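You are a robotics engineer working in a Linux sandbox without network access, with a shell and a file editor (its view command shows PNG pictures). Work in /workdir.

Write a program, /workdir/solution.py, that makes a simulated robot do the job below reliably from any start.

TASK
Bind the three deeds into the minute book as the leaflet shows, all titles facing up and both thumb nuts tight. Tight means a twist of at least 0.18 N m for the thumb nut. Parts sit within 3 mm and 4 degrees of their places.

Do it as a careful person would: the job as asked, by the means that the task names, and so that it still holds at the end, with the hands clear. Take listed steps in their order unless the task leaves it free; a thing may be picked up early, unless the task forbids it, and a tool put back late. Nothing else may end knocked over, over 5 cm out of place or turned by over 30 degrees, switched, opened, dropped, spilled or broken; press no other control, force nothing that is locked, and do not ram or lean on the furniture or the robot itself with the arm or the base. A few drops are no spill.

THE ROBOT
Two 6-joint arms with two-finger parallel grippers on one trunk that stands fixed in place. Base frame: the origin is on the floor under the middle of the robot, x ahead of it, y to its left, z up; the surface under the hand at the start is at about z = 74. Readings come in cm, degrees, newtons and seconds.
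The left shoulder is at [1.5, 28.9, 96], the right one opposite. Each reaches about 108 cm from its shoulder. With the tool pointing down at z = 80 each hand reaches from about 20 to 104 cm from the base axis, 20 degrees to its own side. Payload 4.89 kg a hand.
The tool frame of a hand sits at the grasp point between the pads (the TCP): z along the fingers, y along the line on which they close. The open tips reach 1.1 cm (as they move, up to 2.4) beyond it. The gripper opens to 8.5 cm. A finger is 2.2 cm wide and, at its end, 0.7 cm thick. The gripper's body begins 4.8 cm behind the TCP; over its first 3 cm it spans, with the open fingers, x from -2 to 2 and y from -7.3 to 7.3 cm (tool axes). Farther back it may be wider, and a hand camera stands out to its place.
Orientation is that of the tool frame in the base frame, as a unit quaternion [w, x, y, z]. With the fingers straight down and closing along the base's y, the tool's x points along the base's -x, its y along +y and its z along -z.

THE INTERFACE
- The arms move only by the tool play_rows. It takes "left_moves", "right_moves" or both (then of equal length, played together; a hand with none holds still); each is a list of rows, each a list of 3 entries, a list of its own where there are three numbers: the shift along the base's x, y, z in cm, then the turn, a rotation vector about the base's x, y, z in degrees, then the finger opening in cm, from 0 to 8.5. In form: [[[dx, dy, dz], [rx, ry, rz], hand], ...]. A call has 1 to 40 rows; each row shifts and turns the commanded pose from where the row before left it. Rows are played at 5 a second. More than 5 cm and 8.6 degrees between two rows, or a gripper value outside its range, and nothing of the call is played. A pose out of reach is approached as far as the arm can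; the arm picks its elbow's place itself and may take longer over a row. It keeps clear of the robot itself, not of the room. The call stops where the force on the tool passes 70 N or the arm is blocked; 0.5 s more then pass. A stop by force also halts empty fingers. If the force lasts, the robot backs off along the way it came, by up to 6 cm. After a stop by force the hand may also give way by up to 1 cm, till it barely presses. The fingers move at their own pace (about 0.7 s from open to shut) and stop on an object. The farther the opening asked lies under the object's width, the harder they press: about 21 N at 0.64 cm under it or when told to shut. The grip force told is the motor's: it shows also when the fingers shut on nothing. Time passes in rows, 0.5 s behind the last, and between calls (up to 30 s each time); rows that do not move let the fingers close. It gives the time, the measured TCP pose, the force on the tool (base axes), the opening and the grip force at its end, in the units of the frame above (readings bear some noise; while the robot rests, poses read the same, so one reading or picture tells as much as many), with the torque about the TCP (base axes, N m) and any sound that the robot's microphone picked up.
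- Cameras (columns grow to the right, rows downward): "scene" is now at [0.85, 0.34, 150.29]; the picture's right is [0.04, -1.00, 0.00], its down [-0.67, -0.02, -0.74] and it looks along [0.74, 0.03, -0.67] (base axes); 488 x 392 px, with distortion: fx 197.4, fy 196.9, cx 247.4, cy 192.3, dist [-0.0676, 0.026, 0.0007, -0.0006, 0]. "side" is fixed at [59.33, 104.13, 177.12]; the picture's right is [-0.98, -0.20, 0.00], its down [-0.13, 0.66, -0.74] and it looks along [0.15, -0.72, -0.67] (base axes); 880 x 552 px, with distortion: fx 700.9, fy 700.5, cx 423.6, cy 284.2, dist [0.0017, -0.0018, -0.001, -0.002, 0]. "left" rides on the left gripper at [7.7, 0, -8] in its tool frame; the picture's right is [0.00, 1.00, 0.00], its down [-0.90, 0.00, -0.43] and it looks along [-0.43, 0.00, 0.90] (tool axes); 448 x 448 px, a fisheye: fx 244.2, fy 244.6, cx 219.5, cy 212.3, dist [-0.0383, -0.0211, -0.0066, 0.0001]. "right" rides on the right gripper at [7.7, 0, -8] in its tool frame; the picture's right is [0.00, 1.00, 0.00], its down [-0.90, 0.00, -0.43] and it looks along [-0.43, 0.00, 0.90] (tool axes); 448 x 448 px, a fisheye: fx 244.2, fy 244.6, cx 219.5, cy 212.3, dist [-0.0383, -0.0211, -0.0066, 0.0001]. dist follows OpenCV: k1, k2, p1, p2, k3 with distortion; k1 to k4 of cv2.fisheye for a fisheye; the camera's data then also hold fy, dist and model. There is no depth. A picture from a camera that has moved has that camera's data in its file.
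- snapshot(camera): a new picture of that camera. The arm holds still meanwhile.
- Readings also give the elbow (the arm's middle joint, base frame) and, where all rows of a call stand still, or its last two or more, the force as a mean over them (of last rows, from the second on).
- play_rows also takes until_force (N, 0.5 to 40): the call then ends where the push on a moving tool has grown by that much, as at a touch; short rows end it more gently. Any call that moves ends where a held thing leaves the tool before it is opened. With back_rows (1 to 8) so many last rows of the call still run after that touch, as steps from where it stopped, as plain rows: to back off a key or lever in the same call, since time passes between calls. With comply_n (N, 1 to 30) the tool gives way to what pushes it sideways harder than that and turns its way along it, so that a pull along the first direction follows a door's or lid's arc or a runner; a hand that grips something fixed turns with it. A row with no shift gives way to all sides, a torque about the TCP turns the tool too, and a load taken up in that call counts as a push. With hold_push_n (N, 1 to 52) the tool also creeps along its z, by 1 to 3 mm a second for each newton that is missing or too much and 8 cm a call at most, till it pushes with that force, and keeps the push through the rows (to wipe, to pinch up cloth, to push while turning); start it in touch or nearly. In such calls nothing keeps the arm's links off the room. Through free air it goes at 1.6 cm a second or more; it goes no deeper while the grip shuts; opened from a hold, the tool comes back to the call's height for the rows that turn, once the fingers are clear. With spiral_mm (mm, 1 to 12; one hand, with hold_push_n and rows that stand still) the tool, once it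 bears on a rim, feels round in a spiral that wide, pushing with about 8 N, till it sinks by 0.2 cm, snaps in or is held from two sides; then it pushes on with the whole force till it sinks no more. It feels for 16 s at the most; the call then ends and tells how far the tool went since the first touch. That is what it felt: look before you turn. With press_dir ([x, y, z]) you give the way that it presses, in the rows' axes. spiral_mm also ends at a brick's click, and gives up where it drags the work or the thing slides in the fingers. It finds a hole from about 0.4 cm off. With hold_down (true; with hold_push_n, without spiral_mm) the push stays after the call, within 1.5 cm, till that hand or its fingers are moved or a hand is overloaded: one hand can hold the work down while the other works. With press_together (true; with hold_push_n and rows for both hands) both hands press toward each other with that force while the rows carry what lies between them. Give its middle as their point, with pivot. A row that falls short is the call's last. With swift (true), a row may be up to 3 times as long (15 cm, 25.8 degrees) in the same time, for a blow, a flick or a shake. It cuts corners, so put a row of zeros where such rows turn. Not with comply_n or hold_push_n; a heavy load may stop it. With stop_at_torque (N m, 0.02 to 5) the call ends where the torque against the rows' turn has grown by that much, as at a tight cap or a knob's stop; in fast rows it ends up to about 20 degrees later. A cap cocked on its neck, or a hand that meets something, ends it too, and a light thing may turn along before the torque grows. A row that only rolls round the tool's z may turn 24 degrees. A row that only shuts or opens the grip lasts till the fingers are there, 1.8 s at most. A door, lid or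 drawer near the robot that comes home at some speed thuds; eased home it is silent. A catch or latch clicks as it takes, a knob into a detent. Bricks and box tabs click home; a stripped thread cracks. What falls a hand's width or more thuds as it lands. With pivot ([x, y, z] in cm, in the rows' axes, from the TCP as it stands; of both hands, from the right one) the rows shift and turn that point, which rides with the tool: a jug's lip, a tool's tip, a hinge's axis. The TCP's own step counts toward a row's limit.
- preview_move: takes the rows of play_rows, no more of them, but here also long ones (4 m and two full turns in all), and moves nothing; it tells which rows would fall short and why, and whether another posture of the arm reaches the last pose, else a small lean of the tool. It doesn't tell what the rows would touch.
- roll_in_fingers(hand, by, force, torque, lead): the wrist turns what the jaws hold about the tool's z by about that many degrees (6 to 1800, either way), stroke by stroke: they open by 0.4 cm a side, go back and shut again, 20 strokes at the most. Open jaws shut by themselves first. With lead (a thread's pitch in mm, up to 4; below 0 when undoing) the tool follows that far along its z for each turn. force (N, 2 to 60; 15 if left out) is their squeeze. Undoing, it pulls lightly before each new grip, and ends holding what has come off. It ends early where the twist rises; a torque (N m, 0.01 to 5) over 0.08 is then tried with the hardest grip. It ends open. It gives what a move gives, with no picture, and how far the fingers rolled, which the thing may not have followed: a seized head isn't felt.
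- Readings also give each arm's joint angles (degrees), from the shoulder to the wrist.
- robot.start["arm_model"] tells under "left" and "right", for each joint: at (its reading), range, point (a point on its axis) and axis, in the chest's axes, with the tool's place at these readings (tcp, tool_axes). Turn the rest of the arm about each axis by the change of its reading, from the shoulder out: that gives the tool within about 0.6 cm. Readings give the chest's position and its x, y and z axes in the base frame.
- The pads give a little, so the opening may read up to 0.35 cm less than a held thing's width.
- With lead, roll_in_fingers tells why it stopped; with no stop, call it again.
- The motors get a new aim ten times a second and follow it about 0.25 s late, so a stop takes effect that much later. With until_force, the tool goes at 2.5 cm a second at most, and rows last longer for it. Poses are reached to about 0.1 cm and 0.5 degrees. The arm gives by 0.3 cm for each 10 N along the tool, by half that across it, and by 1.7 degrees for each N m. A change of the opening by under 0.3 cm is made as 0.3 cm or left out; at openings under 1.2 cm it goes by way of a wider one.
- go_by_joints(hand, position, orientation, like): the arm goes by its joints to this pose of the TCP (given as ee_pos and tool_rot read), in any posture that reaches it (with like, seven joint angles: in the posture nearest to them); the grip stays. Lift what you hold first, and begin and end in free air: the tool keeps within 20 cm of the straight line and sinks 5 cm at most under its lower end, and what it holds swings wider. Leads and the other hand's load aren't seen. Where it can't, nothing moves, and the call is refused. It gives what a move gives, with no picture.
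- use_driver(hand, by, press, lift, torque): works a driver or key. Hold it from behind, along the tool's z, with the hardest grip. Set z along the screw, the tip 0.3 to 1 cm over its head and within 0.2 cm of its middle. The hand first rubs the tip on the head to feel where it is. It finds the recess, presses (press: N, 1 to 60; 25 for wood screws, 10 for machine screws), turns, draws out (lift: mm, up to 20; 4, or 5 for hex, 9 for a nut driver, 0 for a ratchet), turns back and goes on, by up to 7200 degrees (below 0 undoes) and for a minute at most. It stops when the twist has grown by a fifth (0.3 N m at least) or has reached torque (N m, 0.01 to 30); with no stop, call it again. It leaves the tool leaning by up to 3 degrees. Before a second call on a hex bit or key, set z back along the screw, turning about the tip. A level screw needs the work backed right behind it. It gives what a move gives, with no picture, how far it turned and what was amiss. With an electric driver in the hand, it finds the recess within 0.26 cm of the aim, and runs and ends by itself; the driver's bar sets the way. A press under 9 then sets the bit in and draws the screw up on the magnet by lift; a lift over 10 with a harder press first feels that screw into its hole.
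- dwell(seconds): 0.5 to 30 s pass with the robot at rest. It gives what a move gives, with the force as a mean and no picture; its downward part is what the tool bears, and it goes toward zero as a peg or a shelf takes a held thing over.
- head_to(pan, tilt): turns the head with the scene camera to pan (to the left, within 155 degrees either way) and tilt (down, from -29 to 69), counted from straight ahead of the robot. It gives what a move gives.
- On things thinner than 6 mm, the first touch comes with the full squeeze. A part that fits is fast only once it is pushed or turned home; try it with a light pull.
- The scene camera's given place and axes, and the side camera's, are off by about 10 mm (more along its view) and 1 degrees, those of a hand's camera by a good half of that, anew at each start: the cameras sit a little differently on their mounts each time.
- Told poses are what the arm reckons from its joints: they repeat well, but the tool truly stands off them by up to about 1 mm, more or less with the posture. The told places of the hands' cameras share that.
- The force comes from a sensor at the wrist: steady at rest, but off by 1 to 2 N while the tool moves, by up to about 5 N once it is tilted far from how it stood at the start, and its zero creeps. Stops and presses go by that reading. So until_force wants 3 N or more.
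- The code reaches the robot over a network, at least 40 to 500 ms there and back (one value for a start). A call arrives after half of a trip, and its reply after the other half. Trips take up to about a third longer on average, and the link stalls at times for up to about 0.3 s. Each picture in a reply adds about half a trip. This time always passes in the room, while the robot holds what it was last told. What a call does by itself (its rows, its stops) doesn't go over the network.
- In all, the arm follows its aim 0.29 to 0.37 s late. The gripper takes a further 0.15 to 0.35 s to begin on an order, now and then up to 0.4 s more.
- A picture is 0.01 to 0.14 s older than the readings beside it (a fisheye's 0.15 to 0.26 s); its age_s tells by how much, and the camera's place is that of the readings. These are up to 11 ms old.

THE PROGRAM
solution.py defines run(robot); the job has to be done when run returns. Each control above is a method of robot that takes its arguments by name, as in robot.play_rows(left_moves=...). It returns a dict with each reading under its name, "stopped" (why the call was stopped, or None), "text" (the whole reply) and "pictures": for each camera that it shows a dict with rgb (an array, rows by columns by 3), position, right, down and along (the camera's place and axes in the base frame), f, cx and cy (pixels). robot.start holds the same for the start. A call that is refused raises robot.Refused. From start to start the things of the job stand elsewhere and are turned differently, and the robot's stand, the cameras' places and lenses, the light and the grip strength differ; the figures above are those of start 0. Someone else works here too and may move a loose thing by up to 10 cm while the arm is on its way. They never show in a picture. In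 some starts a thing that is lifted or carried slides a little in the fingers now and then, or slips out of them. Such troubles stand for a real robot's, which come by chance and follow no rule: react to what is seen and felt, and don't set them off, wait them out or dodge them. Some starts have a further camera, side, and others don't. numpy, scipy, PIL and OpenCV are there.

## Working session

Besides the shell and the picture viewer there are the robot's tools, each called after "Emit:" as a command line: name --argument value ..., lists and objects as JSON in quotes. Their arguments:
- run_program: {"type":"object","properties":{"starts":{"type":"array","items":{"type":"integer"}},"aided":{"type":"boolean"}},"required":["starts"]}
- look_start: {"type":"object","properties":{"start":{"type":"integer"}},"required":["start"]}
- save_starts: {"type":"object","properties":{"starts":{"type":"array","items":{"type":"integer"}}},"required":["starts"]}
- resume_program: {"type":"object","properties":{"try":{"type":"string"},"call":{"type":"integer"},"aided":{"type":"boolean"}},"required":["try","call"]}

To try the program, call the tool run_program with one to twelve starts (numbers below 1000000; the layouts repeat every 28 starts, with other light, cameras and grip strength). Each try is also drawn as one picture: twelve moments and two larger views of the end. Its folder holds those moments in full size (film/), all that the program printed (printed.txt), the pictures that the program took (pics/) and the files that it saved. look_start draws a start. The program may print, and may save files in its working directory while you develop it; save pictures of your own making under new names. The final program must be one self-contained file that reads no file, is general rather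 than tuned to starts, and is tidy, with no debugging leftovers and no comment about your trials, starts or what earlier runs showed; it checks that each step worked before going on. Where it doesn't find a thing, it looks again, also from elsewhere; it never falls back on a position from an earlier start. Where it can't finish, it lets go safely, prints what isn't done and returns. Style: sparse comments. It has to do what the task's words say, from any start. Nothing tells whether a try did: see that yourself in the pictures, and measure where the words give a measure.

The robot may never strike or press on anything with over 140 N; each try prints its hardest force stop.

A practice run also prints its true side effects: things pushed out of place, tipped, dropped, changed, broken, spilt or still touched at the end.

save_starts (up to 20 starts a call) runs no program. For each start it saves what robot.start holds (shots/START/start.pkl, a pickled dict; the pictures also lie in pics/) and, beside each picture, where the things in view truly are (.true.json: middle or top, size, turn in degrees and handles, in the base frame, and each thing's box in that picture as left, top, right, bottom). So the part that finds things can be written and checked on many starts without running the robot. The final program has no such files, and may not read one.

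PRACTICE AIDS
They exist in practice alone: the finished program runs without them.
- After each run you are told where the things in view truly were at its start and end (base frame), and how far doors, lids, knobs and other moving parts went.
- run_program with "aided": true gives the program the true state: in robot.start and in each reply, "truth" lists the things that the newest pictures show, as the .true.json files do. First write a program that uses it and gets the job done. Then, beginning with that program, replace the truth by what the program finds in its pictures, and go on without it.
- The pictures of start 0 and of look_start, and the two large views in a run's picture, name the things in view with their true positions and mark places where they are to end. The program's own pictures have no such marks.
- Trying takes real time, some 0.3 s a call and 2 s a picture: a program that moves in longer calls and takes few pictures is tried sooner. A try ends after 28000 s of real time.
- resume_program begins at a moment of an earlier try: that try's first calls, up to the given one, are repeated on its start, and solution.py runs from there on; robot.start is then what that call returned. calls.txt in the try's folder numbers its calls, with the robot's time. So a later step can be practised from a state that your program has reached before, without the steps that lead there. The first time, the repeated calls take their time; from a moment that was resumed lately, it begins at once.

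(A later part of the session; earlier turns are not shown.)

Emit:
run_program --starts '[208,219,221,224,301,303,305,306,309,312,314,317]' --aided true

```text
start 208: the program ran to its end; ended at 1083 s after 563 calls; force stops 0; side effects: none; picture: runs/039_start208/film.png
truly, at the start (base frame, cm): yellow punched deed middle [73.9, -33.2, 85.5], turned -14.0 degrees; green punched deed middle [85.5, 30.0, 85.5], turned 171.0 degrees; blue punched deed middle [76.1, -24.4, 85.5], turned -14.0 degrees; red book cover middle [86.9, 38.9, 86.0], turned 171.0 degrees; clamp bar middle [67.4, 8.2, 74.5], turned 78.0 degrees; thumb nut middle [69.3, 25.8, 74.8], turned 93.0 degrees; thumb nut middle [66.5, -4.3, 74.8], turned 148.0 degrees; back board middle [84.2, 1.9, 81.2], turned -97.0 degrees; deed holder middle [86.2, 34.4, 77.0], turned -99.0 degrees; deed holder middle [75.0, -28.8, 77.0], turned -104.0 degrees
truly, at the end (base frame, cm): yellow punched deed middle [84.2, 1.9, 79.7], turned -97.0 degrees; green punched deed middle [84.2, 1.9, 80.3], turned -97.0 degrees; blue punched deed middle [84.3, 1.9, 80.9], turned -97.0 degrees; red book cover middle [84.3, 2.0, 81.4], turned -97.0 degrees; clamp bar middle [93.4, 0.8, 82.1], turned 83.0 degrees; thumb nut middle [93.8, 4.7, 83.4], turned 68.0 degrees; thumb nut middle [92.8, -3.2, 83.4], turned 136.0 degrees; back board middle [84.2, 1.9, 81.2], turned -97.0 degrees; leaflet middle [116.4, 6.6, 87.3], turned -112.0 degrees; deed holder middle [86.2, 34.5, 77.0], turned -99.0 degrees; deed holder middle [75.0, -28.8, 77.0], turned -104.0 degrees
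the left arm did not get through (stopped in row 6 (left hand): the held thing left the tool; the commanded pose is now the measured one); trying again
the left arm did not get through (stopped in row 1 (left hand): the held thing left the tool; the commanded pose is now the measured one); trying again
The deeds are bound and both nuts are tight.
END [('yellow', [84.2, 1.9, 79.7]), ('green ', [84.2, 1.9, 80.3]), ('blue p', [84.3, 1.9, 80.9]), ('red bo', [84.3, 1.9, 81.4]), ('clamp ', [93.4, 0.7, 82.1])]
AUDIT -4 [('undone', -80)] [-43]-0.01 0.03 0.02 [-34]0.06 0.05 0.05 [-25]0.03 0.02 -0.01 [-16]0.09 0.05 0.03 [-7]0.18 0.23 0.20 [0]0.16
AUDIT 4 [('undone', -74)] [-41]0.03 0.07 -0.01 [-32]0.02 0.06 0.03 [-24]0.05 0.03 0.08 [-14]0.13 0.24 0.13 [-12]0.13 0.16 0.13 [-12]0.13 0.17 0.18 [-9]0.25 0.24 0.22 [-8]0.17 0.26 0.27 [-6]0.33 0.24

start 219: the program ran to its end; ended at 2113 s after 898 calls; force stops 0; side effects: none; picture: runs/039_start219/film.png
truly, at the start (base frame, cm): yellow punched deed middle [86.3, -20.3, 85.5], turned -7.0 degrees; green punched deed middle [88.1, 47.2, 85.5], turned -177.0 degrees; blue punched deed middle [87.3, -11.3, 85.5], turned -7.0 degrees; red book cover middle [87.7, 56.2, 86.0], turned -177.0 degrees; clamp bar middle [66.6, 2.2, 74.5], turned -114.0 degrees; thumb nut middle [71.6, 38.7, 74.8], turned 83.0 degrees; thumb nut middle [84.2, -4.0, 74.8], turned -79.0 degrees; back board middle [83.6, 17.7, 81.2], turned -91.0 degrees
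truly, at the end (base frame, cm): yellow punched deed middle [83.6, 17.6, 79.7], turned -91.0 degrees; green punched deed middle [83.6, 17.6, 80.3], turned -91.0 degrees; blue punched deed middle [83.6, 17.7, 80.9], turned -91.0 degrees; red book cover middle [83.6, 17.7, 81.4], turned -91.0 degrees; clamp bar middle [92.8, 17.6, 82.1], turned -91.0 degrees; thumb nut middle [92.8, 21.5, 83.4], turned 98.0 degrees; thumb nut middle [92.7, 13.5, 83.4], turned 169.0 degrees; back board middle [83.5, 17.6, 81.2], turned -91.0 degrees; leaflet middle [117.0, 10.2, 87.3], turned -99.0 degrees; deed holder middle [87.9, 51.7, 77.0], turned -87.0 degrees; deed holder middle [86.8, -15.8, 77.0], turned -97.0 degrees
the thumb nut slips in the fingers before it is tight; trying again
the thumb nut slips in the fingers before it is tight; trying again
the thumb nut slips in the fingers before it is tight; trying again
the thumb nut slips in the fingers before it is tight; trying again
The deeds are bound and both nuts are tight.
END [('yellow', [83.6, 17.7, 79.7]), ('green ', [83.7, 17.7, 80.3]), ('blue p', [83.6, 17.8, 80.9]), ('red bo', [83.7, 17.8, 81.4]), ('clamp ', [92.8, 17.6, 82.1])]
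AUDIT -4 [('undone', -3)] [-3]0.15 0.22 0.32 [-3]0.27 0.32 0.33 [-2]0.34 0.29 0.29 [-2]0.26 0.23 0.22 [-1]0.15 0.17 0.16 [-1]0.15 0.14 0.18 [-1]0.25 0.30 0.35 [-1]0.35 0.35 0.32 [0]0.33
AUDIT 4 [('undone', -44)] [-41]0.01 -0.02 0.01 [-31]0.11 0.12 0.08 [-29]0.08 0.15 0.19 [-27]0.19 0.16 0.23 [-23]0.26 0.36 0.27 [-19]0.35 0.37 0.32 [-18]0.30 0.30 0.23 [-17]0.24 0.16 0.09 [-17]0.14 0.08

start 221: the program ran to its end; ended at 1202 s after 545 calls; force stops 0; side effects: none; picture: runs/039_start221/film.png
truly, at the start (base frame, cm): yellow punched deed middle [84.5, -37.2, 85.5], turned 17.0 degrees; green punched deed middle [85.6, 30.5, 85.5], turned 164.0 degrees; blue punched deed middle [81.9, -28.5, 85.5], turned 17.0 degrees; red book cover middle [88.0, 39.1, 86.0], turned 164.0 degrees; clamp bar middle [66.3, 17.6, 74.5], turned 102.0 degrees; thumb nut middle [79.2, 22.7, 74.8], turned -27.0 degrees; thumb nut middle [80.5, -17.4, 74.8], turned -160.0 degrees; deed holder middle [83.2, -32.9, 77.0], turned -73.0 degrees
truly, at the end (base frame, cm): yellow punched deed middle [83.5, 1.6, 79.7], turned -96.0 degrees; green punched deed middle [83.5, 1.6, 80.3], turned -96.0 degrees; red book cover middle [83.5, 1.6, 81.4], turned -96.0 degrees; clamp bar middle [92.6, 0.6, 82.1], turned 84.0 degrees; thumb nut middle [93.0, 4.6, 83.4], turned 48.0 degrees; thumb nut middle [92.2, -3.4, 83.4], turned 171.0 degrees; back board middle [83.4, 1.5, 81.2], turned -96.0 degrees; leaflet middle [115.5, 6.0, 87.3], turned -81.0 degrees; deed holder middle [86.9, 34.9, 77.0], turned -105.0 degrees; deed holder middle [83.2, -32.9, 77.0], turned -74.0 degrees
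The deeds are bound and both nuts are tight.
END [('yellow', [83.5, 1.6, 79.7]), ('green ', [83.5, 1.6, 80.3]), ('blue p', [83.5, 1.6, 80.9]), ('red bo', [83.5, 1.6, 81.4]), ('clamp ', [92.6, 0.6, 82.1])]
AUDIT -4 [('undone', -81)] [-42]0.04 0.06 0.02 [-33]0.05 0.03 0.02 [-24]0.04 0.07 0.04 [-16]0.02 0.05 0.14 [-7]0.21 0.24 0.28 [-1]0.30 0.28 0.35 [1]0.26
AUDIT 4 [('undone', -97)] [-41]0.05 0.06 0.03 [-32]0.07 0.05 0.04 [-23]0.10 0.08 0.08 [-15]0.12 0.24 0.27 [-7]0.29 0.27 0.29 [-5]0.26 0.27 0.19 [-3]0.26 0.21 0.09 [-3]0.12 0.14 0.12 [-3]0.19 0.17

start 224: the program ran to its end; ended at 1156 s after 540 calls; force stops 0; side effects: none; picture: runs/039_start224/film.png
truly, at the start (base frame, cm): yellow punched deed middle [83.1, -32.5, 85.5], turned 1.0 degrees; green punched deed middle [82.8, 27.3, 85.5], turned 175.0 degrees; blue punched deed middle [83.0, -23.5, 85.5], turned 1.0 degrees; red book cover middle [83.6, 36.3, 86.0], turned 175.0 degrees; clamp bar middle [67.6, 12.8, 74.5], turned -95.0 degrees; thumb nut middle [86.3, 48.9, 74.8], turned -99.0 degrees; thumb nut middle [88.4, -16.8, 74.8], turned 90.0 degrees; deed holder middle [83.0, -28.0, 77.0], turned -89.0 degrees
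truly, at the end (base frame, cm): yellow punched deed middle [86.2, 4.0, 79.7], turned -95.0 degrees; green punched deed middle [86.2, 4.1, 80.3], turned -95.0 degrees; red book cover middle [86.3, 4.0, 81.4], turned -94.0 degrees; clamp bar middle [95.4, 3.4, 82.1], turned -95.0 degrees; thumb nut middle [95.8, 7.4, 83.4], turned 130.0 degrees; thumb nut middle [95.1, -0.6, 83.4], turned 15.0 degrees; back board middle [86.3, 4.1, 81.2], turned -95.0 degrees; leaflet middle [117.7, 8.3, 87.3], turned -103.0 degrees; deed holder middle [83.2, 31.8, 77.0], turned -95.0 degrees; deed holder middle [83.0, -28.0, 77.0], turned -89.0 degrees
the left arm did not get through (stopped in row 14 (left hand): the held thing left the tool; the commanded pose is now the measured one); trying again
the left arm did not get through (stopped in row 1 (left hand): the held thing left the tool; the commanded pose is now the measured one); trying again
The deeds are bound and both nuts are tight.
END [('yellow', [86.2, 4.0, 79.7]), ('green ', [86.2, 4.1, 80.3]), ('blue p', [86.3, 4.1, 80.9]), ('red bo', [86.3, 4.0, 81.4]), ('clamp ', [95.4, 3.4, 82.1])]
AUDIT -4 [('undone', -65)] [-42]-0.02 -0.03 0.00 [-33]0.06 0.01 0.03 [-24]0.05 0.05 0.05 [-15]0.05 -0.01 0.06 [-6]0.12 0.15 0.11 [-3]0.09 0.09 0.19 [-1]0.17 0.18 0.21 [5]0.31
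AUDIT 4 [('undone', -42)] [-39]0.01 0.00 -0.01 [-30]-0.01 -0.04 0.01 [-21]0.04 0.03 0.09 [-13]0.11 0.15 0.21 [-7]0.23 0.31 0.29 [-2]0.26 0.24 0.23 [-2]0.24 0.21 0.28 [-1]0.19 0.19 0.10 [-1]0.10 0.07

start 301: the program ran to its end; ended at 1031 s after 509 calls; force stops 0; side effects: none; picture: runs/039_start301/film.png
truly, at the start (base frame, cm): yellow punched deed middle [81.0, -19.3, 85.5], turned 2.0 degrees; green punched deed middle [79.6, 47.3, 85.5], turned -176.0 degrees; blue punched deed middle [80.6, -10.3, 85.5], turned 2.0 degrees; red book cover middle [78.9, 56.3, 86.0], turned -176.0 degrees; clamp bar middle [63.0, 18.9, 74.5], turned 75.0 degrees; thumb nut middle [63.3, 35.3, 74.8], turned -79.0 degrees; thumb nut middle [65.2, -3.3, 74.8], turned -50.0 degrees; back board middle [81.1, 17.8, 81.2], turned -84.0 degrees; deed holder middle [80.8, -14.8, 77.0], turned -88.0 degrees
truly, at the end (base frame, cm): yellow punched deed middle [81.2, 17.7, 79.7], turned -84.0 degrees; green punched deed middle [81.2, 17.8, 80.3], turned -84.0 degrees; blue punched deed middle [81.1, 17.8, 80.9], turned -84.0 degrees; red book cover middle [81.1, 17.8, 81.4], turned -84.0 degrees; clamp bar middle [90.2, 18.7, 82.1], turned 96.0 degrees; thumb nut middle [89.9, 22.7, 83.4], turned -180.0 degrees; thumb nut middle [90.7, 14.7, 83.4], turned -48.0 degrees; back board middle [81.1, 17.7, 81.2], turned -84.0 degrees; leaflet middle [108.1, 21.5, 87.3], turned -84.0 degrees; deed holder middle [79.2, 51.8, 77.0], turned -85.0 degrees; deed holder middle [80.8, -14.9, 77.0], turned -88.0 degrees
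the thumb nut was missed; trying again
The deeds are bound and both nuts are tight.
END [('yellow', [81.2, 17.7, 79.7]), ('green ', [81.2, 17.8, 80.3]), ('blue p', [81.1, 17.8, 80.9]), ('red bo', [81.2, 17.8, 81.4]), ('clamp ', [90.2, 18.7, 82.1])]
AUDIT -4 [('undone', -80)] [-43]0.04 0.08 0.05 [-33]0.02 0.03 0.07 [-25]0.04 0.01 -0.01 [-16]0.03 0.08 0.22 [-7]0.23 0.21 0.35 [-1]0.44 0.36 0.40 [0]0.32
AUDIT 4 [('undone', -49)] [-39]0.03 0.04 0.06 [-31]0.06 -0.01 -0.01 [-21]0.12 0.16 0.24 [-14]0.19 0.21 0.21 [-12]0.33 0.38 0.28 [-7]0.28 0.38 0.49 [-3]0.47 0.42 0.45 [-2]0.30 0.27 0.29 [-1]0.28 0.27

start 303: the program ran to its end; ended at 947 s after 499 calls; force stops 0; side effects: none; picture: runs/039_start303/film.png
truly, at the start (base frame, cm): yellow punched deed middle [86.3, -20.2, 85.5], turned -7.0 degrees; green punched deed middle [88.1, 47.3, 85.5], turned -177.0 degrees; blue punched deed middle [87.3, -11.3, 85.5], turned -7.0 degrees; red book cover middle [87.6, 56.3, 86.0], turned -177.0 degrees; clamp bar middle [66.6, 2.3, 74.5], turned -114.0 degrees; thumb nut middle [71.6, 38.7, 74.8], turned 83.0 degrees; thumb nut middle [84.2, -3.9, 74.8], turned -79.0 degrees; back board middle [83.6, 17.7, 81.2], turned -91.0 degrees
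truly, at the end (base frame, cm): yellow punched deed middle [83.6, 17.7, 79.7], turned -91.0 degrees; green punched deed middle [83.7, 17.6, 80.3], turned -91.0 degrees; blue punched deed middle [83.7, 17.6, 80.9], turned -91.0 degrees; red book cover middle [83.7, 17.5, 81.4], turned -91.0 degrees; clamp bar middle [92.8, 17.4, 82.1], turned -92.0 degrees; thumb nut middle [92.9, 21.5, 83.4], turned 100.0 degrees; thumb nut middle [92.8, 13.5, 83.4], turned -179.0 degrees; back board middle [83.6, 17.6, 81.2], turned -91.0 degrees; leaflet middle [117.0, 10.2, 87.3], turned -99.0 degrees; deed holder middle [87.9, 51.9, 77.0], turned -87.0 degrees; deed holder middle [86.8, -15.6, 77.0], turned -98.0 degrees
the left arm did not get through (stopped in row 4 (left hand): the held thing left the tool; the commanded pose is now the measured one); trying again
the left arm did not get through (stopped in row 2 (left hand): the held thing left the tool; the commanded pose is now the measured one); trying again
The deeds are bound and both nuts are tight.
END [('yellow', [83.6, 17.7, 79.7]), ('green ', [83.7, 17.6, 80.3]), ('blue p', [83.7, 17.6, 80.9]), ('red bo', [83.7, 17.5, 81.4]), ('clamp ', [92.9, 17.4, 82.1])]
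AUDIT -4 [('undone', -80)] [-42]-0.03 0.05 -0.02 [-33]0.00 0.05 -0.01 [-24]0.02 -0.02 -0.01 [-15]0.02 0.04 0.12 [-6]0.19 0.20 0.29 [2]0.34
AUDIT 4 [('undone', -79)] [-42]0.03 -0.02 0.04 [-33]0.04 0.05 0.04 [-24]-0.00 0.09 0.17 [-15]0.17 0.22 0.32 [-6]0.31 0.42 0.35 [-1]0.41 0.41 0.38 [0]0.35

start 305: the program ran to its end; ended at 1349 s after 610 calls; force stops 0; side effects: none; picture: runs/039_start305/film.png
truly, at the start (base frame, cm): yellow punched deed middle [84.5, -37.2, 85.5], turned 17.0 degrees; green punched deed middle [85.6, 30.5, 85.5], turned 164.0 degrees; blue punched deed middle [81.9, -28.5, 85.5], turned 17.0 degrees; red book cover middle [88.0, 39.1, 86.0], turned 164.0 degrees; clamp bar middle [66.3, 17.6, 74.5], turned 102.0 degrees; thumb nut middle [79.2, 22.7, 74.8], turned -27.0 degrees; thumb nut middle [80.5, -17.4, 74.8], turned -160.0 degrees; back board middle [83.5, 1.6, 81.2], turned -96.0 degrees; deed holder middle [83.2, -32.9, 77.0], turned -73.0 degrees
truly, at the end (base frame, cm): yellow punched deed middle [83.5, 1.7, 79.7], turned -96.0 degrees; green punched deed middle [83.4, 1.6, 80.3], turned -96.0 degrees; red book cover middle [83.5, 1.6, 81.4], turned -96.0 degrees; clamp bar middle [92.6, 0.8, 82.1], turned 84.0 degrees; thumb nut middle [92.2, -3.2, 83.4], turned 51.0 degrees; thumb nut middle [93.0, 4.7, 83.4], turned 179.0 degrees; back board middle [83.4, 1.7, 81.2], turned -96.0 degrees; leaflet middle [115.5, 6.0, 87.3], turned -81.0 degrees; deed holder middle [86.8, 34.9, 77.0], turned -105.0 degrees; deed holder middle [83.3, -33.0, 77.0], turned -74.0 degrees
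the right arm did not get through (stopped in row 7 (right hand): the held thing left the tool; the commanded pose is now the measured one); trying again
the left arm did not get through (stopped in row 7 (left hand): the held thing left the tool; the commanded pose is now the measured one); trying again
The deeds are bound and both nuts are tight.
END [('yellow', [83.5, 1.7, 79.7]), ('green ', [83.4, 1.6, 80.3]), ('blue p', [83.5, 1.6, 80.9]), ('red bo', [83.5, 1.6, 81.4]), ('clamp ', [92.6, 0.8, 82.1])]
AUDIT -4 [('undone', -78)] [-42]0.02 -0.00 0.04 [-33]0.03 0.05 0.03 [-24]0.05 0.04 0.05 [-15]0.08 0.07 0.04 [-6]0.05 0.07 0.08 [3]0.13
AUDIT 4 [('undone', -56)] [-43]-0.01 0.04 0.04 [-34]0.07 0.09 0.11 [-29]0.11 0.12 0.14 [-27]0.10 0.20 0.19 [-22]0.17 0.29 0.30 [-18]0.27 0.27 0.28 [-18]0.24 0.26 0.16 [-17]0.10 0.12 0.05 [-17]0.09 0.02 0.15

start 306: the program ran to its end; ended at 1266 s after 625 calls; force stops 0; side effects: none; picture: runs/039_start306/film.png
truly, at the start (base frame, cm): yellow punched deed middle [74.1, -28.9, 85.5], turned -6.0 degrees; green punched deed middle [91.2, 34.0, 85.5], turned 180.0 degrees; blue punched deed middle [75.0, -19.9, 85.5], turned -6.0 degrees; red book cover middle [91.3, 43.0, 86.0], turned 180.0 degrees; clamp bar middle [66.0, 6.2, 74.5], turned 77.0 degrees; thumb nut middle [89.2, 25.5, 74.8], turned -80.0 degrees; thumb nut middle [63.5, -5.4, 74.8], turned 174.0 degrees; deed holder middle [74.5, -24.4, 77.0], turned -96.0 degrees; back board middle [82.3, 5.5, 81.2], turned -96.0 degrees
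truly, at the end (base frame, cm): yellow punched deed middle [82.2, 5.4, 79.7], turned -96.0 degrees; green punched deed middle [82.3, 5.5, 80.3], turned -96.0 degrees; blue punched deed middle [82.3, 5.4, 80.9], turned -96.0 degrees; red book cover middle [82.3, 5.4, 81.4], turned -96.0 degrees; clamp bar middle [91.4, 4.5, 82.1], turned 84.0 degrees; thumb nut middle [91.8, 8.4, 83.4], turned -173.0 degrees; thumb nut middle [91.0, 0.4, 83.4], turned 148.0 degrees; back board middle [82.3, 5.4, 81.2], turned -96.0 degrees; leaflet middle [105.7, -9.8, 87.3], turned -94.0 degrees; deed holder middle [91.3, 38.5, 77.0], turned -90.0 degrees; deed holder middle [74.6, -24.2, 77.0], turned -96.0 degrees
the left arm did not get through (stopped in row 2 (left hand): the held thing left the tool; the commanded pose is now the measured one); trying again
the thumb nut slips in the fingers before it is tight; trying again
The deeds are bound and both nuts are tight.
END [('yellow', [82.2, 5.4, 79.7]), ('green ', [82.3, 5.5, 80.3]), ('blue p', [82.3, 5.4, 80.9]), ('red bo', [82.3, 5.4, 81.4]), ('clamp ', [91.4, 4.5, 82.1])]
AUDIT -4 [('undone', -70)] [-43]0.01 0.02 0.04 [-34]0.03 0.05 0.06 [-25]0.07 0.08 0.07 [-16]0.09 0.09 0.13 [-7]0.19 0.21 0.17 [-5]0.13 0.14 0.20 [-5]0.18 0.20 0.22 [-4]0.16 0.23 0.31 [0]0.34
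AUDIT 4 [('undone', -39)] [-35]0.05 0.00 0.03 [-26]0.03 0.08 0.13 [-17]0.13 0.14 0.22 [-10]0.25 0.26 0.29 [-6]0.35 0.33 0.31 [-5]0.31 0.30 0.33 [-4]0.17 0.22 0.15 [-4]0.17 0.08 0.16 [-4]0.18 0.26

start 309: the program ran to its end; ended at 1135 s after 536 calls; force stops 0; side effects: none; picture: runs/039_start309/film.png
truly, at the start (base frame, cm): yellow punched deed middle [83.1, -16.9, 85.5], turned -3.0 degrees; green punched deed middle [81.1, 47.9, 85.5], turned -172.0 degrees; blue punched deed middle [83.5, -7.9, 85.5], turned -3.0 degrees; red book cover middle [79.8, 56.9, 86.0], turned -172.0 degrees; clamp bar middle [66.1, 20.5, 74.5], turned 109.0 degrees; thumb nut middle [71.5, 39.9, 74.8], turned 42.0 degrees; deed holder middle [83.3, -12.4, 77.0], turned -93.0 degrees; back board middle [83.2, 19.9, 81.2], turned -89.0 degrees
truly, at the end (base frame, cm): yellow punched deed middle [83.2, 19.9, 79.7], turned -90.0 degrees; green punched deed middle [83.2, 19.9, 80.3], turned -90.0 degrees; blue punched deed middle [83.2, 19.8, 80.9], turned -90.0 degrees; red book cover middle [83.2, 19.9, 81.4], turned -90.0 degrees; clamp bar middle [92.4, 19.9, 82.1], turned 90.0 degrees; thumb nut middle [92.3, 23.9, 83.4], turned -79.0 degrees; thumb nut middle [92.4, 15.9, 83.4], turned -1.0 degrees; back board middle [83.2, 19.8, 81.2], turned -90.0 degrees; leaflet middle [114.1, 14.1, 87.3], turned -86.0 degrees; deed holder middle [80.4, 52.5, 77.0], turned -82.0 degrees; deed holder middle [83.3, -12.4, 77.0], turned -93.0 degrees
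The deeds are bound and both nuts are tight.
END [('yellow', [83.2, 19.9, 79.7]), ('green ', [83.3, 19.9, 80.3]), ('blue p', [83.3, 19.8, 80.9]), ('red bo', [83.2, 19.9, 81.4]), ('clamp ', [92.4, 19.8, 82.1])]
AUDIT -4 [('undone', -81)] [-43]0.01 -0.02 -0.01 [-34]0.03 0.04 0.02 [-24]0.07 0.09 0.10 [-16]0.01 0.04 0.07 [-7]0.14 0.17 0.20 [-1]0.23 0.25 0.21 [3]0.27
AUDIT 4 [('undone', -44)] [-41]-0.00 0.04 0.02 [-32]0.04 0.02 0.07 [-23]0.10 0.06 0.10 [-15]0.09 0.15 0.20 [-8]0.25 0.24 0.25 [-5]0.26 0.27 0.25 [-4]0.27 0.12 0.18 [-4]0.18 0.16 0.08 [-4]0.12 0.06 0.14

start 312: the program ran to its end; ended at 1189 s after 527 calls; force stops 0; side effects: none; picture: runs/039_start312/film.png
truly, at the start (base frame, cm): yellow punched deed middle [75.1, -31.4, 85.5], turned -10.0 degrees; green punched deed middle [91.4, 35.1, 85.5], turned -174.0 degrees; blue punched deed middle [76.7, -22.5, 85.5], turned -10.0 degrees; red book cover middle [90.5, 44.1, 86.0], turned -174.0 degrees; clamp bar middle [64.6, 4.0, 74.5], turned -103.0 degrees; thumb nut middle [72.3, 27.5, 74.8], turned -111.0 degrees; thumb nut middle [66.8, -12.1, 74.8], turned 152.0 degrees; back board middle [81.3, 6.2, 81.2], turned -95.0 degrees; deed holder middle [75.9, -27.0, 77.0], turned -100.0 degrees
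truly, at the end (base frame, cm): yellow punched deed middle [81.4, 6.2, 79.7], turned -95.0 degrees; green punched deed middle [81.4, 6.2, 80.3], turned -95.0 degrees; blue punched deed middle [81.4, 6.2, 80.9], turned -95.0 degrees; red book cover middle [81.4, 6.2, 81.4], turned -95.0 degrees; clamp bar middle [90.5, 5.4, 82.1], turned -95.0 degrees; thumb nut middle [90.9, 9.4, 83.4], turned -67.0 degrees; thumb nut middle [90.1, 1.4, 83.4], turned -144.0 degrees; back board middle [81.4, 6.3, 81.2], turned -95.0 degrees; leaflet middle [111.8, -3.6, 87.3], turned -100.0 degrees; deed holder middle [91.0, 39.6, 77.0], turned -84.0 degrees; deed holder middle [75.9, -27.0, 77.0], turned -100.0 degrees
the left arm did not get through (stopped in row 1 (left hand): the held thing left the tool; the commanded pose is now the measured one); trying again
The deeds are bound and both nuts are tight.
END [('yellow', [81.3, 6.2, 79.7]), ('green ', [81.3, 6.2, 80.3]), ('blue p', [81.3, 6.2, 80.9]), ('red bo', [81.3, 6.2, 81.4]), ('clamp ', [90.5, 5.3, 82.1])]
AUDIT -4 [('undone', -80)] [-42]0.05 0.07 0.05 [-33]0.00 0.07 0.03 [-24]0.06 0.01 0.03 [-15]0.03 0.10 0.09 [-6]0.14 0.19 0.29 [2]0.30
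AUDIT 4 [('undone', -84)] [-42]0.02 -0.01 0.03 [-33]0.05 0.04 0.03 [-24]0.06 0.10 0.11 [-16]0.18 0.23 0.19 [-12]0.15 0.14 0.15 [-12]0.16 0.23 0.30 [-8]0.25 0.32 0.32 [-4]0.21 0.24 0.30 [-4]0.21 0.25

start 314: the program ran to its end; ended at 1051 s after 499 calls; force stops 0; side effects: none; picture: runs/039_start314/film.png
truly, at the start (base frame, cm): yellow punched deed middle [79.1, -22.2, 85.5], turned 5.0 degrees; green punched deed middle [83.7, 38.3, 85.5], turned 178.0 degrees; blue punched deed middle [78.3, -13.3, 85.5], turned 5.0 degrees; red book cover middle [84.0, 47.3, 86.0], turned 178.0 degrees; clamp bar middle [67.1, 13.8, 74.5], turned 74.0 degrees; thumb nut middle [70.7, 31.2, 74.8], turned 92.0 degrees; thumb nut middle [83.5, -5.2, 74.8], turned -78.0 degrees; deed holder middle [78.7, -17.8, 77.0], turned -85.0 degrees; back board middle [85.3, 16.3, 81.2], turned -95.0 degrees
truly, at the end (base frame, cm): yellow punched deed middle [85.2, 16.4, 79.7], turned -95.0 degrees; green punched deed middle [85.2, 16.4, 80.3], turned -95.0 degrees; blue punched deed middle [85.3, 16.4, 80.9], turned -95.0 degrees; red book cover middle [85.3, 16.4, 81.4], turned -95.0 degrees; clamp bar middle [94.4, 15.6, 82.1], turned 86.0 degrees; thumb nut middle [94.7, 19.7, 83.4], turned 55.0 degrees; thumb nut middle [94.0, 11.7, 83.4], turned -126.0 degrees; back board middle [85.2, 16.4, 81.2], turned -95.0 degrees; leaflet middle [110.7, 1.6, 87.3], turned -90.0 degrees; deed holder middle [83.9, 42.9, 77.0], turned -91.0 degrees; deed holder middle [78.7, -17.8, 77.0], turned -85.0 degrees
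The deeds are bound and both nuts are tight.
END [('yellow', [85.2, 16.4, 79.7]), ('green ', [85.2, 16.4, 80.3]), ('blue p', [85.3, 16.4, 80.9]), ('red bo', [85.3, 16.4, 81.4]), ('clamp ', [94.4, 15.6, 82.1])]
AUDIT -4 [('undone', -76)] [-42]-0.01 -0.01 0.01 [-33]0.03 0.03 0.04 [-24]0.11 0.15 0.18 [-16]0.28 0.30 0.22 [-10]0.26 0.24 0.30 [-10]0.29 0.31 0.28 [-9]0.25 0.30 0.17 [-9]0.08 0.17 0.14 [-9]0.15 0.17
AUDIT 4 [('undone', -72)] [-42]-0.01 -0.02 0.01 [-33]-0.03 -0.03 -0.00 [-24]-0.01 0.06 0.06 [-15]0.12 0.14 0.22 [-7]0.25 0.27 0.26 [-5]0.29 0.25 0.31 [-3]0.30 0.30 0.11 [-2]0.11 0.11 0.11 [-2]0.11 0.14

start 317: the program ran to its end; ended at 862 s after 333 calls; force stops 0; side effects: none; picture: runs/039_start317/film.png
truly, at the start (base frame, cm): yellow punched deed middle [77.5, -14.2, 85.5], turned -16.0 degrees; green punched deed middle [91.5, 54.7, 85.5], turned 165.0 degrees; blue punched deed middle [80.0, -5.6, 85.5], turned -16.0 degrees; red book cover middle [93.9, 63.4, 86.0], turned 165.0 degrees; clamp bar middle [68.5, 19.9, 74.5], turned 95.0 degrees; thumb nut middle [66.7, 6.6, 74.8], turned 17.0 degrees; thumb nut middle [88.6, 4.4, 74.8], turned 20.0 degrees; deed holder middle [78.8, -9.9, 77.0], turned -106.0 degrees
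truly, at the end (base frame, cm): yellow punched deed middle [84.0, 25.1, 79.7], turned -91.0 degrees; green punched deed middle [84.1, 25.1, 80.3], turned -91.0 degrees; blue punched deed middle [84.0, 25.1, 80.9], turned -91.0 degrees; red book cover middle [84.0, 25.1, 81.4], turned -91.0 degrees; clamp bar middle [92.5, 25.1, 82.6], turned 89.0 degrees; thumb nut middle [84.2, 28.6, 82.4], turned 32.0 degrees; thumb nut middle [84.1, 21.5, 82.4], turned -55.0 degrees; back board middle [84.1, 25.1, 81.2], turned -91.0 degrees; leaflet middle [112.7, 20.2, 87.3], turned -98.0 degrees
the right arm did not get through (stopped in row 5 (right hand): the held thing left the tool; the commanded pose is now the measured one); trying again
the left arm did not get through (stopped in row 3 (left hand): the held thing left the tool; the commanded pose is now the measured one); trying again
no clamp bar was found; trying again
no clamp bar was found; trying again
the clamp bar is not where it was seen; trying again
no clamp bar was found; no more tries
Not done: fit the clamp bar, tighten the right nut, tighten the left nut, clear the hands
END [('yellow', [84.0, 25.1, 79.7]), ('green ', [84.1, 25.1, 80.3]), ('blue p', [84.0, 25.1, 80.9]), ('red bo', [84.0, 25.1, 81.4]), ('clamp ', [92.5, 25.1, 82.6])]
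audit failed TypeError("'NoneType' object is not subscriptable")
audit failed TypeError("'NoneType' object is not subscriptable")
```

```bash
cd /workdir && wc -l src/*.py && cat src/a_base.py src/b_arm.py
```

```text
   75 src/a_base.py
  180 src/b_arm.py
   91 src/c_view.py
   39 src/d_marks.py
  134 src/e_find.py
   59 src/f_grasp.py
  554 src/g_job.py
 1132 total
"""Binds the three deeds into the minute book. Lengths in cm, angles in degrees, base frame."""
from collections import namedtuple
from contextlib import suppress
from itertools import product

import cv2
import numpy as np
from scipy.ndimage import gaussian_filter1d, map_coordinates
from scipy.optimize import least_squares
from scipy.spatial.transform import Rotation

TABLE, BOARD, COVER, BAR_TOP, POST_TOP, CARRY = 74.0, 79.4, 81.6, 82.6, 83.4, 87.0
SAG, HOVER = .3, .35
LEAST_TWIST, MOST_TWIST = .2, .35
UP = np.array([0, 0, 1.0])
DOWN = np.diag([-1.0, 1, -1])
EYE = np.array([7.7, 0, -8])
EYE_AXES = np.array([[0, -.9026, -.4305], [1, 0, 0], [0, -.4305, .9026]])

# top and holes are heights in the rack; rim leads from the colour's border to the middle of the top edge.
Plate = namedtuple('Plate', 'name length thick top holes rim hue spread depth')
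PLATES = [Plate('yellow deed', 29.7, .6, 96, 76.2, .3, -80, 9, .25),
          Plate('green deed', 29.7, .6, 96, 76.2, .3, -134, 15, .14),
          Plate('blue deed', 29.7, .6, 96, 76.2, .3, 127, 25, .06),
          Plate('red cover', 30.7, .4, 97, 76.7, -.2, 0, 14, .22)]
# low is the fingertips' height over the ground; rolls and shifts are the liberties that a grip may take.
Part = namedtuple('Part', 'name length width height low rolls shifts')
BAR = Part('clamp bar', 16, 2, 1, .22, (0, 5, -5), (0,))
NUT = Part('thumb nut', 2.5, 2.5, 1.6, .35, (0, 5, -5, 10, -10), (0, .7, 1.4, 1.9))
UPTURNED = NUT._replace(name='upturned nut')
TIPPED = NUT._replace(name='tipped nut', width=1.6, height=2.5)
Found = namedtuple('Found', 'point yaw score part', defaults=[None])
Grasp = namedtuple('Grasp', 'cost twist lean P T')
Plan = namedtuple('Plan', 'cost arm hold drag start end')


class Trouble(Exception):
    pass


def rot(x=0, y=0, z=0):
    return Rotation.from_rotvec([x, y, z], degrees=True).as_matrix()


def turn_of(R):
    return Rotation.from_matrix(R).as_rotvec(degrees=True)


def heading(v):
    return np.degrees(np.arctan2(v[1], v[0]))


def toward(azimuth):
    return rot(z=azimuth)[:, 0]


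def at(point, z):
    return np.array([point[0], point[1], z], float)


def leaning(azimuth, tilt, roll=0):
    """Tool axes with the fingers tilted from straight down toward the azimuth."""
    return rot(z=azimuth) @ rot(y=-tilt) @ rot(z=roll) @ DOWN


def norm(v):
    return np.linalg.norm(v, axis=-1)


def spiral(pitch, radius):
    """Level offsets, about a pitch apart, outward from zero."""
    radii = pitch * np.sqrt(np.arange(np.pi * (radius / pitch) ** 2) / np.pi)
    return [r * toward(360 * r / pitch) for r in radii]


class Arm:
    """An arm with its commanded pose (P, T), its finger opening and its camera."""

    def __init__(self, robot, name):
        self.robot, self.name = robot, name
        self.side = 1 if name == 'right' else -1
        self.base = np.array([6, -42 * self.side, 96])
        self.reply, self.gap, self.crossed = robot.start, 8.5, False
        self.mount, self.cast = np.zeros(6), np.zeros(2)
        self.P, self.T = self.measured()

    def read(self, key):
        return np.array(self.reply[f'{self.name}_{key}'])

    def measured(self):
        return self.read('ee_pos'), Rotation.from_quat(np.roll(self.read('tool_rot'), -1)).as_matrix()

    def solve(self, P, T, flip=1):
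        """Joint angles, reach to spare and height of the forearm's end; flip picks the wrist's posture."""
        mirror = np.array([1, self.side, 1])
        x, z = T[:, 0] * mirror, T[:, 2] * mirror
        wrist = (P - self.base) * mirror - 24.2 * z
        pan = np.arctan2(wrist[1], wrist[0]) - np.arcsin(min(1, 13.4 / norm(wrist[:2])))
        ahead, aside = np.array([np.cos(pan), np.sin(pan), 0]), np.array([-np.sin(pan), np.cos(pan), 0])
        pitch = np.arctan2(flip * z @ ahead, flip * z[2]) - np.pi / 2
        link = np.sin(pitch) * ahead + np.cos(pitch) * UP
        end = wrist - 10 * link
        span = np.hypot(end @ ahead, end[2])
        elbow = np.arccos(np.clip((span ** 2 - 42.5 ** 2 - 39.2 ** 2) / (2 * 42.5 * 39.2), -1, 1))
        lift = np.arctan2(end @ ahead, end[2]) - np.arctan2(39.2 * np.sin(elbow), 42.5 + 39.2 * np.cos(elbow))
        joints = [pan, lift, 0, elbow, (lift + elbow + np.pi / 2 - pitch + 1.3) % (2 * np.pi) - 1.3,
                  flip * np.arccos(np.clip(z @ aside, -1, 1)), np.arctan2(np.cross(x, link) @ z, -link @ x)]
        return np.degrees(joints), 81.7 - span, end[2] + 96

    def spare(self, P, T, flip=1):
        return self.solve(P, T, flip)[1]

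    def bearing(self, point):
        return heading(point - self.base)

    def within_reach(self, P, T, back=None, spare=1.5):
        back = toward(self.bearing(P)) if back is None else back
        for k in np.arange(0, 50, .5):
            if self.spare(P - k * back, T) > spare:
                return P - k * back, T
        raise Trouble(f'a pose is out of the {self.name} arm\'s reach')

    def vantage(self, target, eye, azimuth, back=None):
        """A pose with the camera at eye, or as near as reach allows, and the target clear of the fingers."""
        for k in range(50):
            place = eye - k * toward(self.bearing(eye) if back is None else back)
            ray = target - place
            T = leaning(azimuth, np.clip(heading([-ray[2], ray @ toward(azimuth)]) - 8, 0, 45))
            if self.spare(place - T @ EYE, T) > 1.5:
                break
        return place - T @ EYE, T

    def move(self, *way, gap=None, step=4.0, turn=7.5, **options):
        """Goes straight through the poses; returns whether it got to the last one."""
        self.gap = self.gap if gap is None else gap
        (P, T), (P0, T0), rows = (self.P, self.T), (self.P, self.T), []
        for P1, T1 in way:
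            spin = turn_of(T1 @ T0.T)
            n = max(1, int(np.ceil(max(norm(P1 - P0) / step, norm(spin) / turn) - 1e-6)))
            for k in np.arange(1, n + 1) / n:
                by = np.round(P0 + k * (P1 - P0) - P, 2)
                about = np.round(turn_of(rot(*k * spin) @ T0 @ T.T), 1)
                rows.append([by.tolist(), about.tolist(), self.gap])
                P, T = P + by, rot(*about) @ T
            P0, T0 = P1, T1
        for i in range(0, len(rows), 40):
            self.reply = self.robot.play_rows(**{f'{self.name}_moves': rows[i:i + 40]}, **options)
            if self.reply['stopped'] or 'out of reach' in self.reply['text']:
                self.P, self.T = self.measured()
                return False
        self.P, self.T = P, T
        return True

    def shift(self, by, **options):
        return self.move((self.P + by, self.T), **options)

    def travel(self, *way, **options):
        """A move through free air, which has to arrive."""
        for _ in range(3):
            if self.move(*way, **options):
                P, T = self.measured()
                if norm(P - self.P) < .3 and norm(turn_of(T @ self.T.T)) < .9:
                    return
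                self.P, self.T, way = P, T, way[-1:]
            else:
                break
        raise Trouble(f'the {self.name} arm did not get through ({self.reply["stopped"] or "out of reach"})')

    def sweep(self, P, T, **options):
        """Travels between poses with the fingers downward, twisting the way that the wrist's range allows."""
        def numbers(P, T):
            axis = np.cross(T[:, 2], UP)
            lean = axis / (norm(axis) + 1e-9) * heading([-T[2, 2], norm(axis)])
            twist, joints = heading(rot(*-lean) @ T[:, 1]) - 90, self.solve(P, T)[0]
            return np.r_[P, lean, twist + 360 * round((self.side * (joints[0] - joints[6]) - twist) / 360)]

        a, b = numbers(self.P, self.T), numbers(P, T)
        n = int(max(norm((b - a)[:3]) / 3.8, norm((b - a)[3:]) / 7.2)) + 1
        way = [self.within_reach(x[:3], rot(*x[3:6]) @ rot(z=x[6]) @ DOWN, spare=.5) for x in np.linspace(a, b, n + 1)[1:-1]]
        self.travel(*way, (P, T), **options)

    def crossing(self):
        """The way by which the wrist flips over, from fingers down to fingers level."""
        way = []
        for roll in range(0, 113, 7):
            T = rot(x=self.side * roll) @ DOWN
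            way.append((np.array([50, -28.6 * self.side, 102 + 44 * max(toward(roll)[0], .25)]) + 24.2 * T[:, 2], T))
        return way

    def rise(self, z):
        if self.P[2] < z - .1:
            self.travel(*(self.within_reach(at(self.P, h), self.T, spare=min(.5, self.spare(self.P, self.T) - .2))
                          for h in np.linspace(self.P[2], z, int((z - self.P[2]) / 3.5) + 2)[1:]))

    def park(self):
        home = np.array([55, -50 * self.side, 112.])
        if norm(self.P - home) < 1:
            return
        self.rise(104)
        if self.crossed:
            self.travel(*self.crossing()[max(0, int((90 - self.read('joint angles')[5]) / 7))::-1])
            self.crossed = False
        self.sweep(home, DOWN)

    def swivel(self, axis, azimuth, step=7, **options):
        """Turns the hand about the upright line through axis until it leans toward the azimuth."""
        angle = azimuth - heading(self.T[:, 2])
        turns = [rot(z=a) for a in np.linspace(0, angle, int(abs(angle) / step) + 2)[1:]]
        return self.move(*((axis + R @ (self.P - axis), R @ self.T) for R in turns), **options)

    def touch(self, P, force=6, step=.5):
        """Moves gently to P; returns how far short of it something stopped the hand."""
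        return 0 if self.move((P, self.T), step=step, until_force=force) else norm(self.P - P)

    def stalled(self):
        return 'torque' in str(self.reply['stopped'])

    def give(self):
        return self.measured()[0] - self.P

    def feel_down(self, drops, blocked):
        """Lowers a part over the posts, feeling round for them wherever it is blocked."""
        for drop in drops:
            centre = self.P - drop * UP
            for offset in spiral(.14, .5):
                if not self.move((centre + offset, self.T), step=.25):
                    return False
                if not blocked():
                    break
            else:
                return False
        return True

    def settle(self, within=.07):
        """Trims the hand, free of load, onto its commanded pose."""
        goal = self.P, self.T
        for _ in range(4):
            P, T = self.measured()
            askew = norm(turn_of(T @ goal[1].T)) > .45
            if norm(P - goal[0]) < within and not askew:
                break
            self.P, self.T = P, T if askew else goal[1]
            self.move(goal)

    def grip(self, gap):
        self.move((self.P, self.T), (self.P, self.T), gap=gap)
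        return float(self.read('finger_gap'))

    def calibrate(self, mount, cast):
        self.mount, self.cast = mount, self.cast + cast

    def look(self):
        return View(self.robot.snapshot(camera=self.name)['pictures'][self.name], self.mount, self.cast)
```

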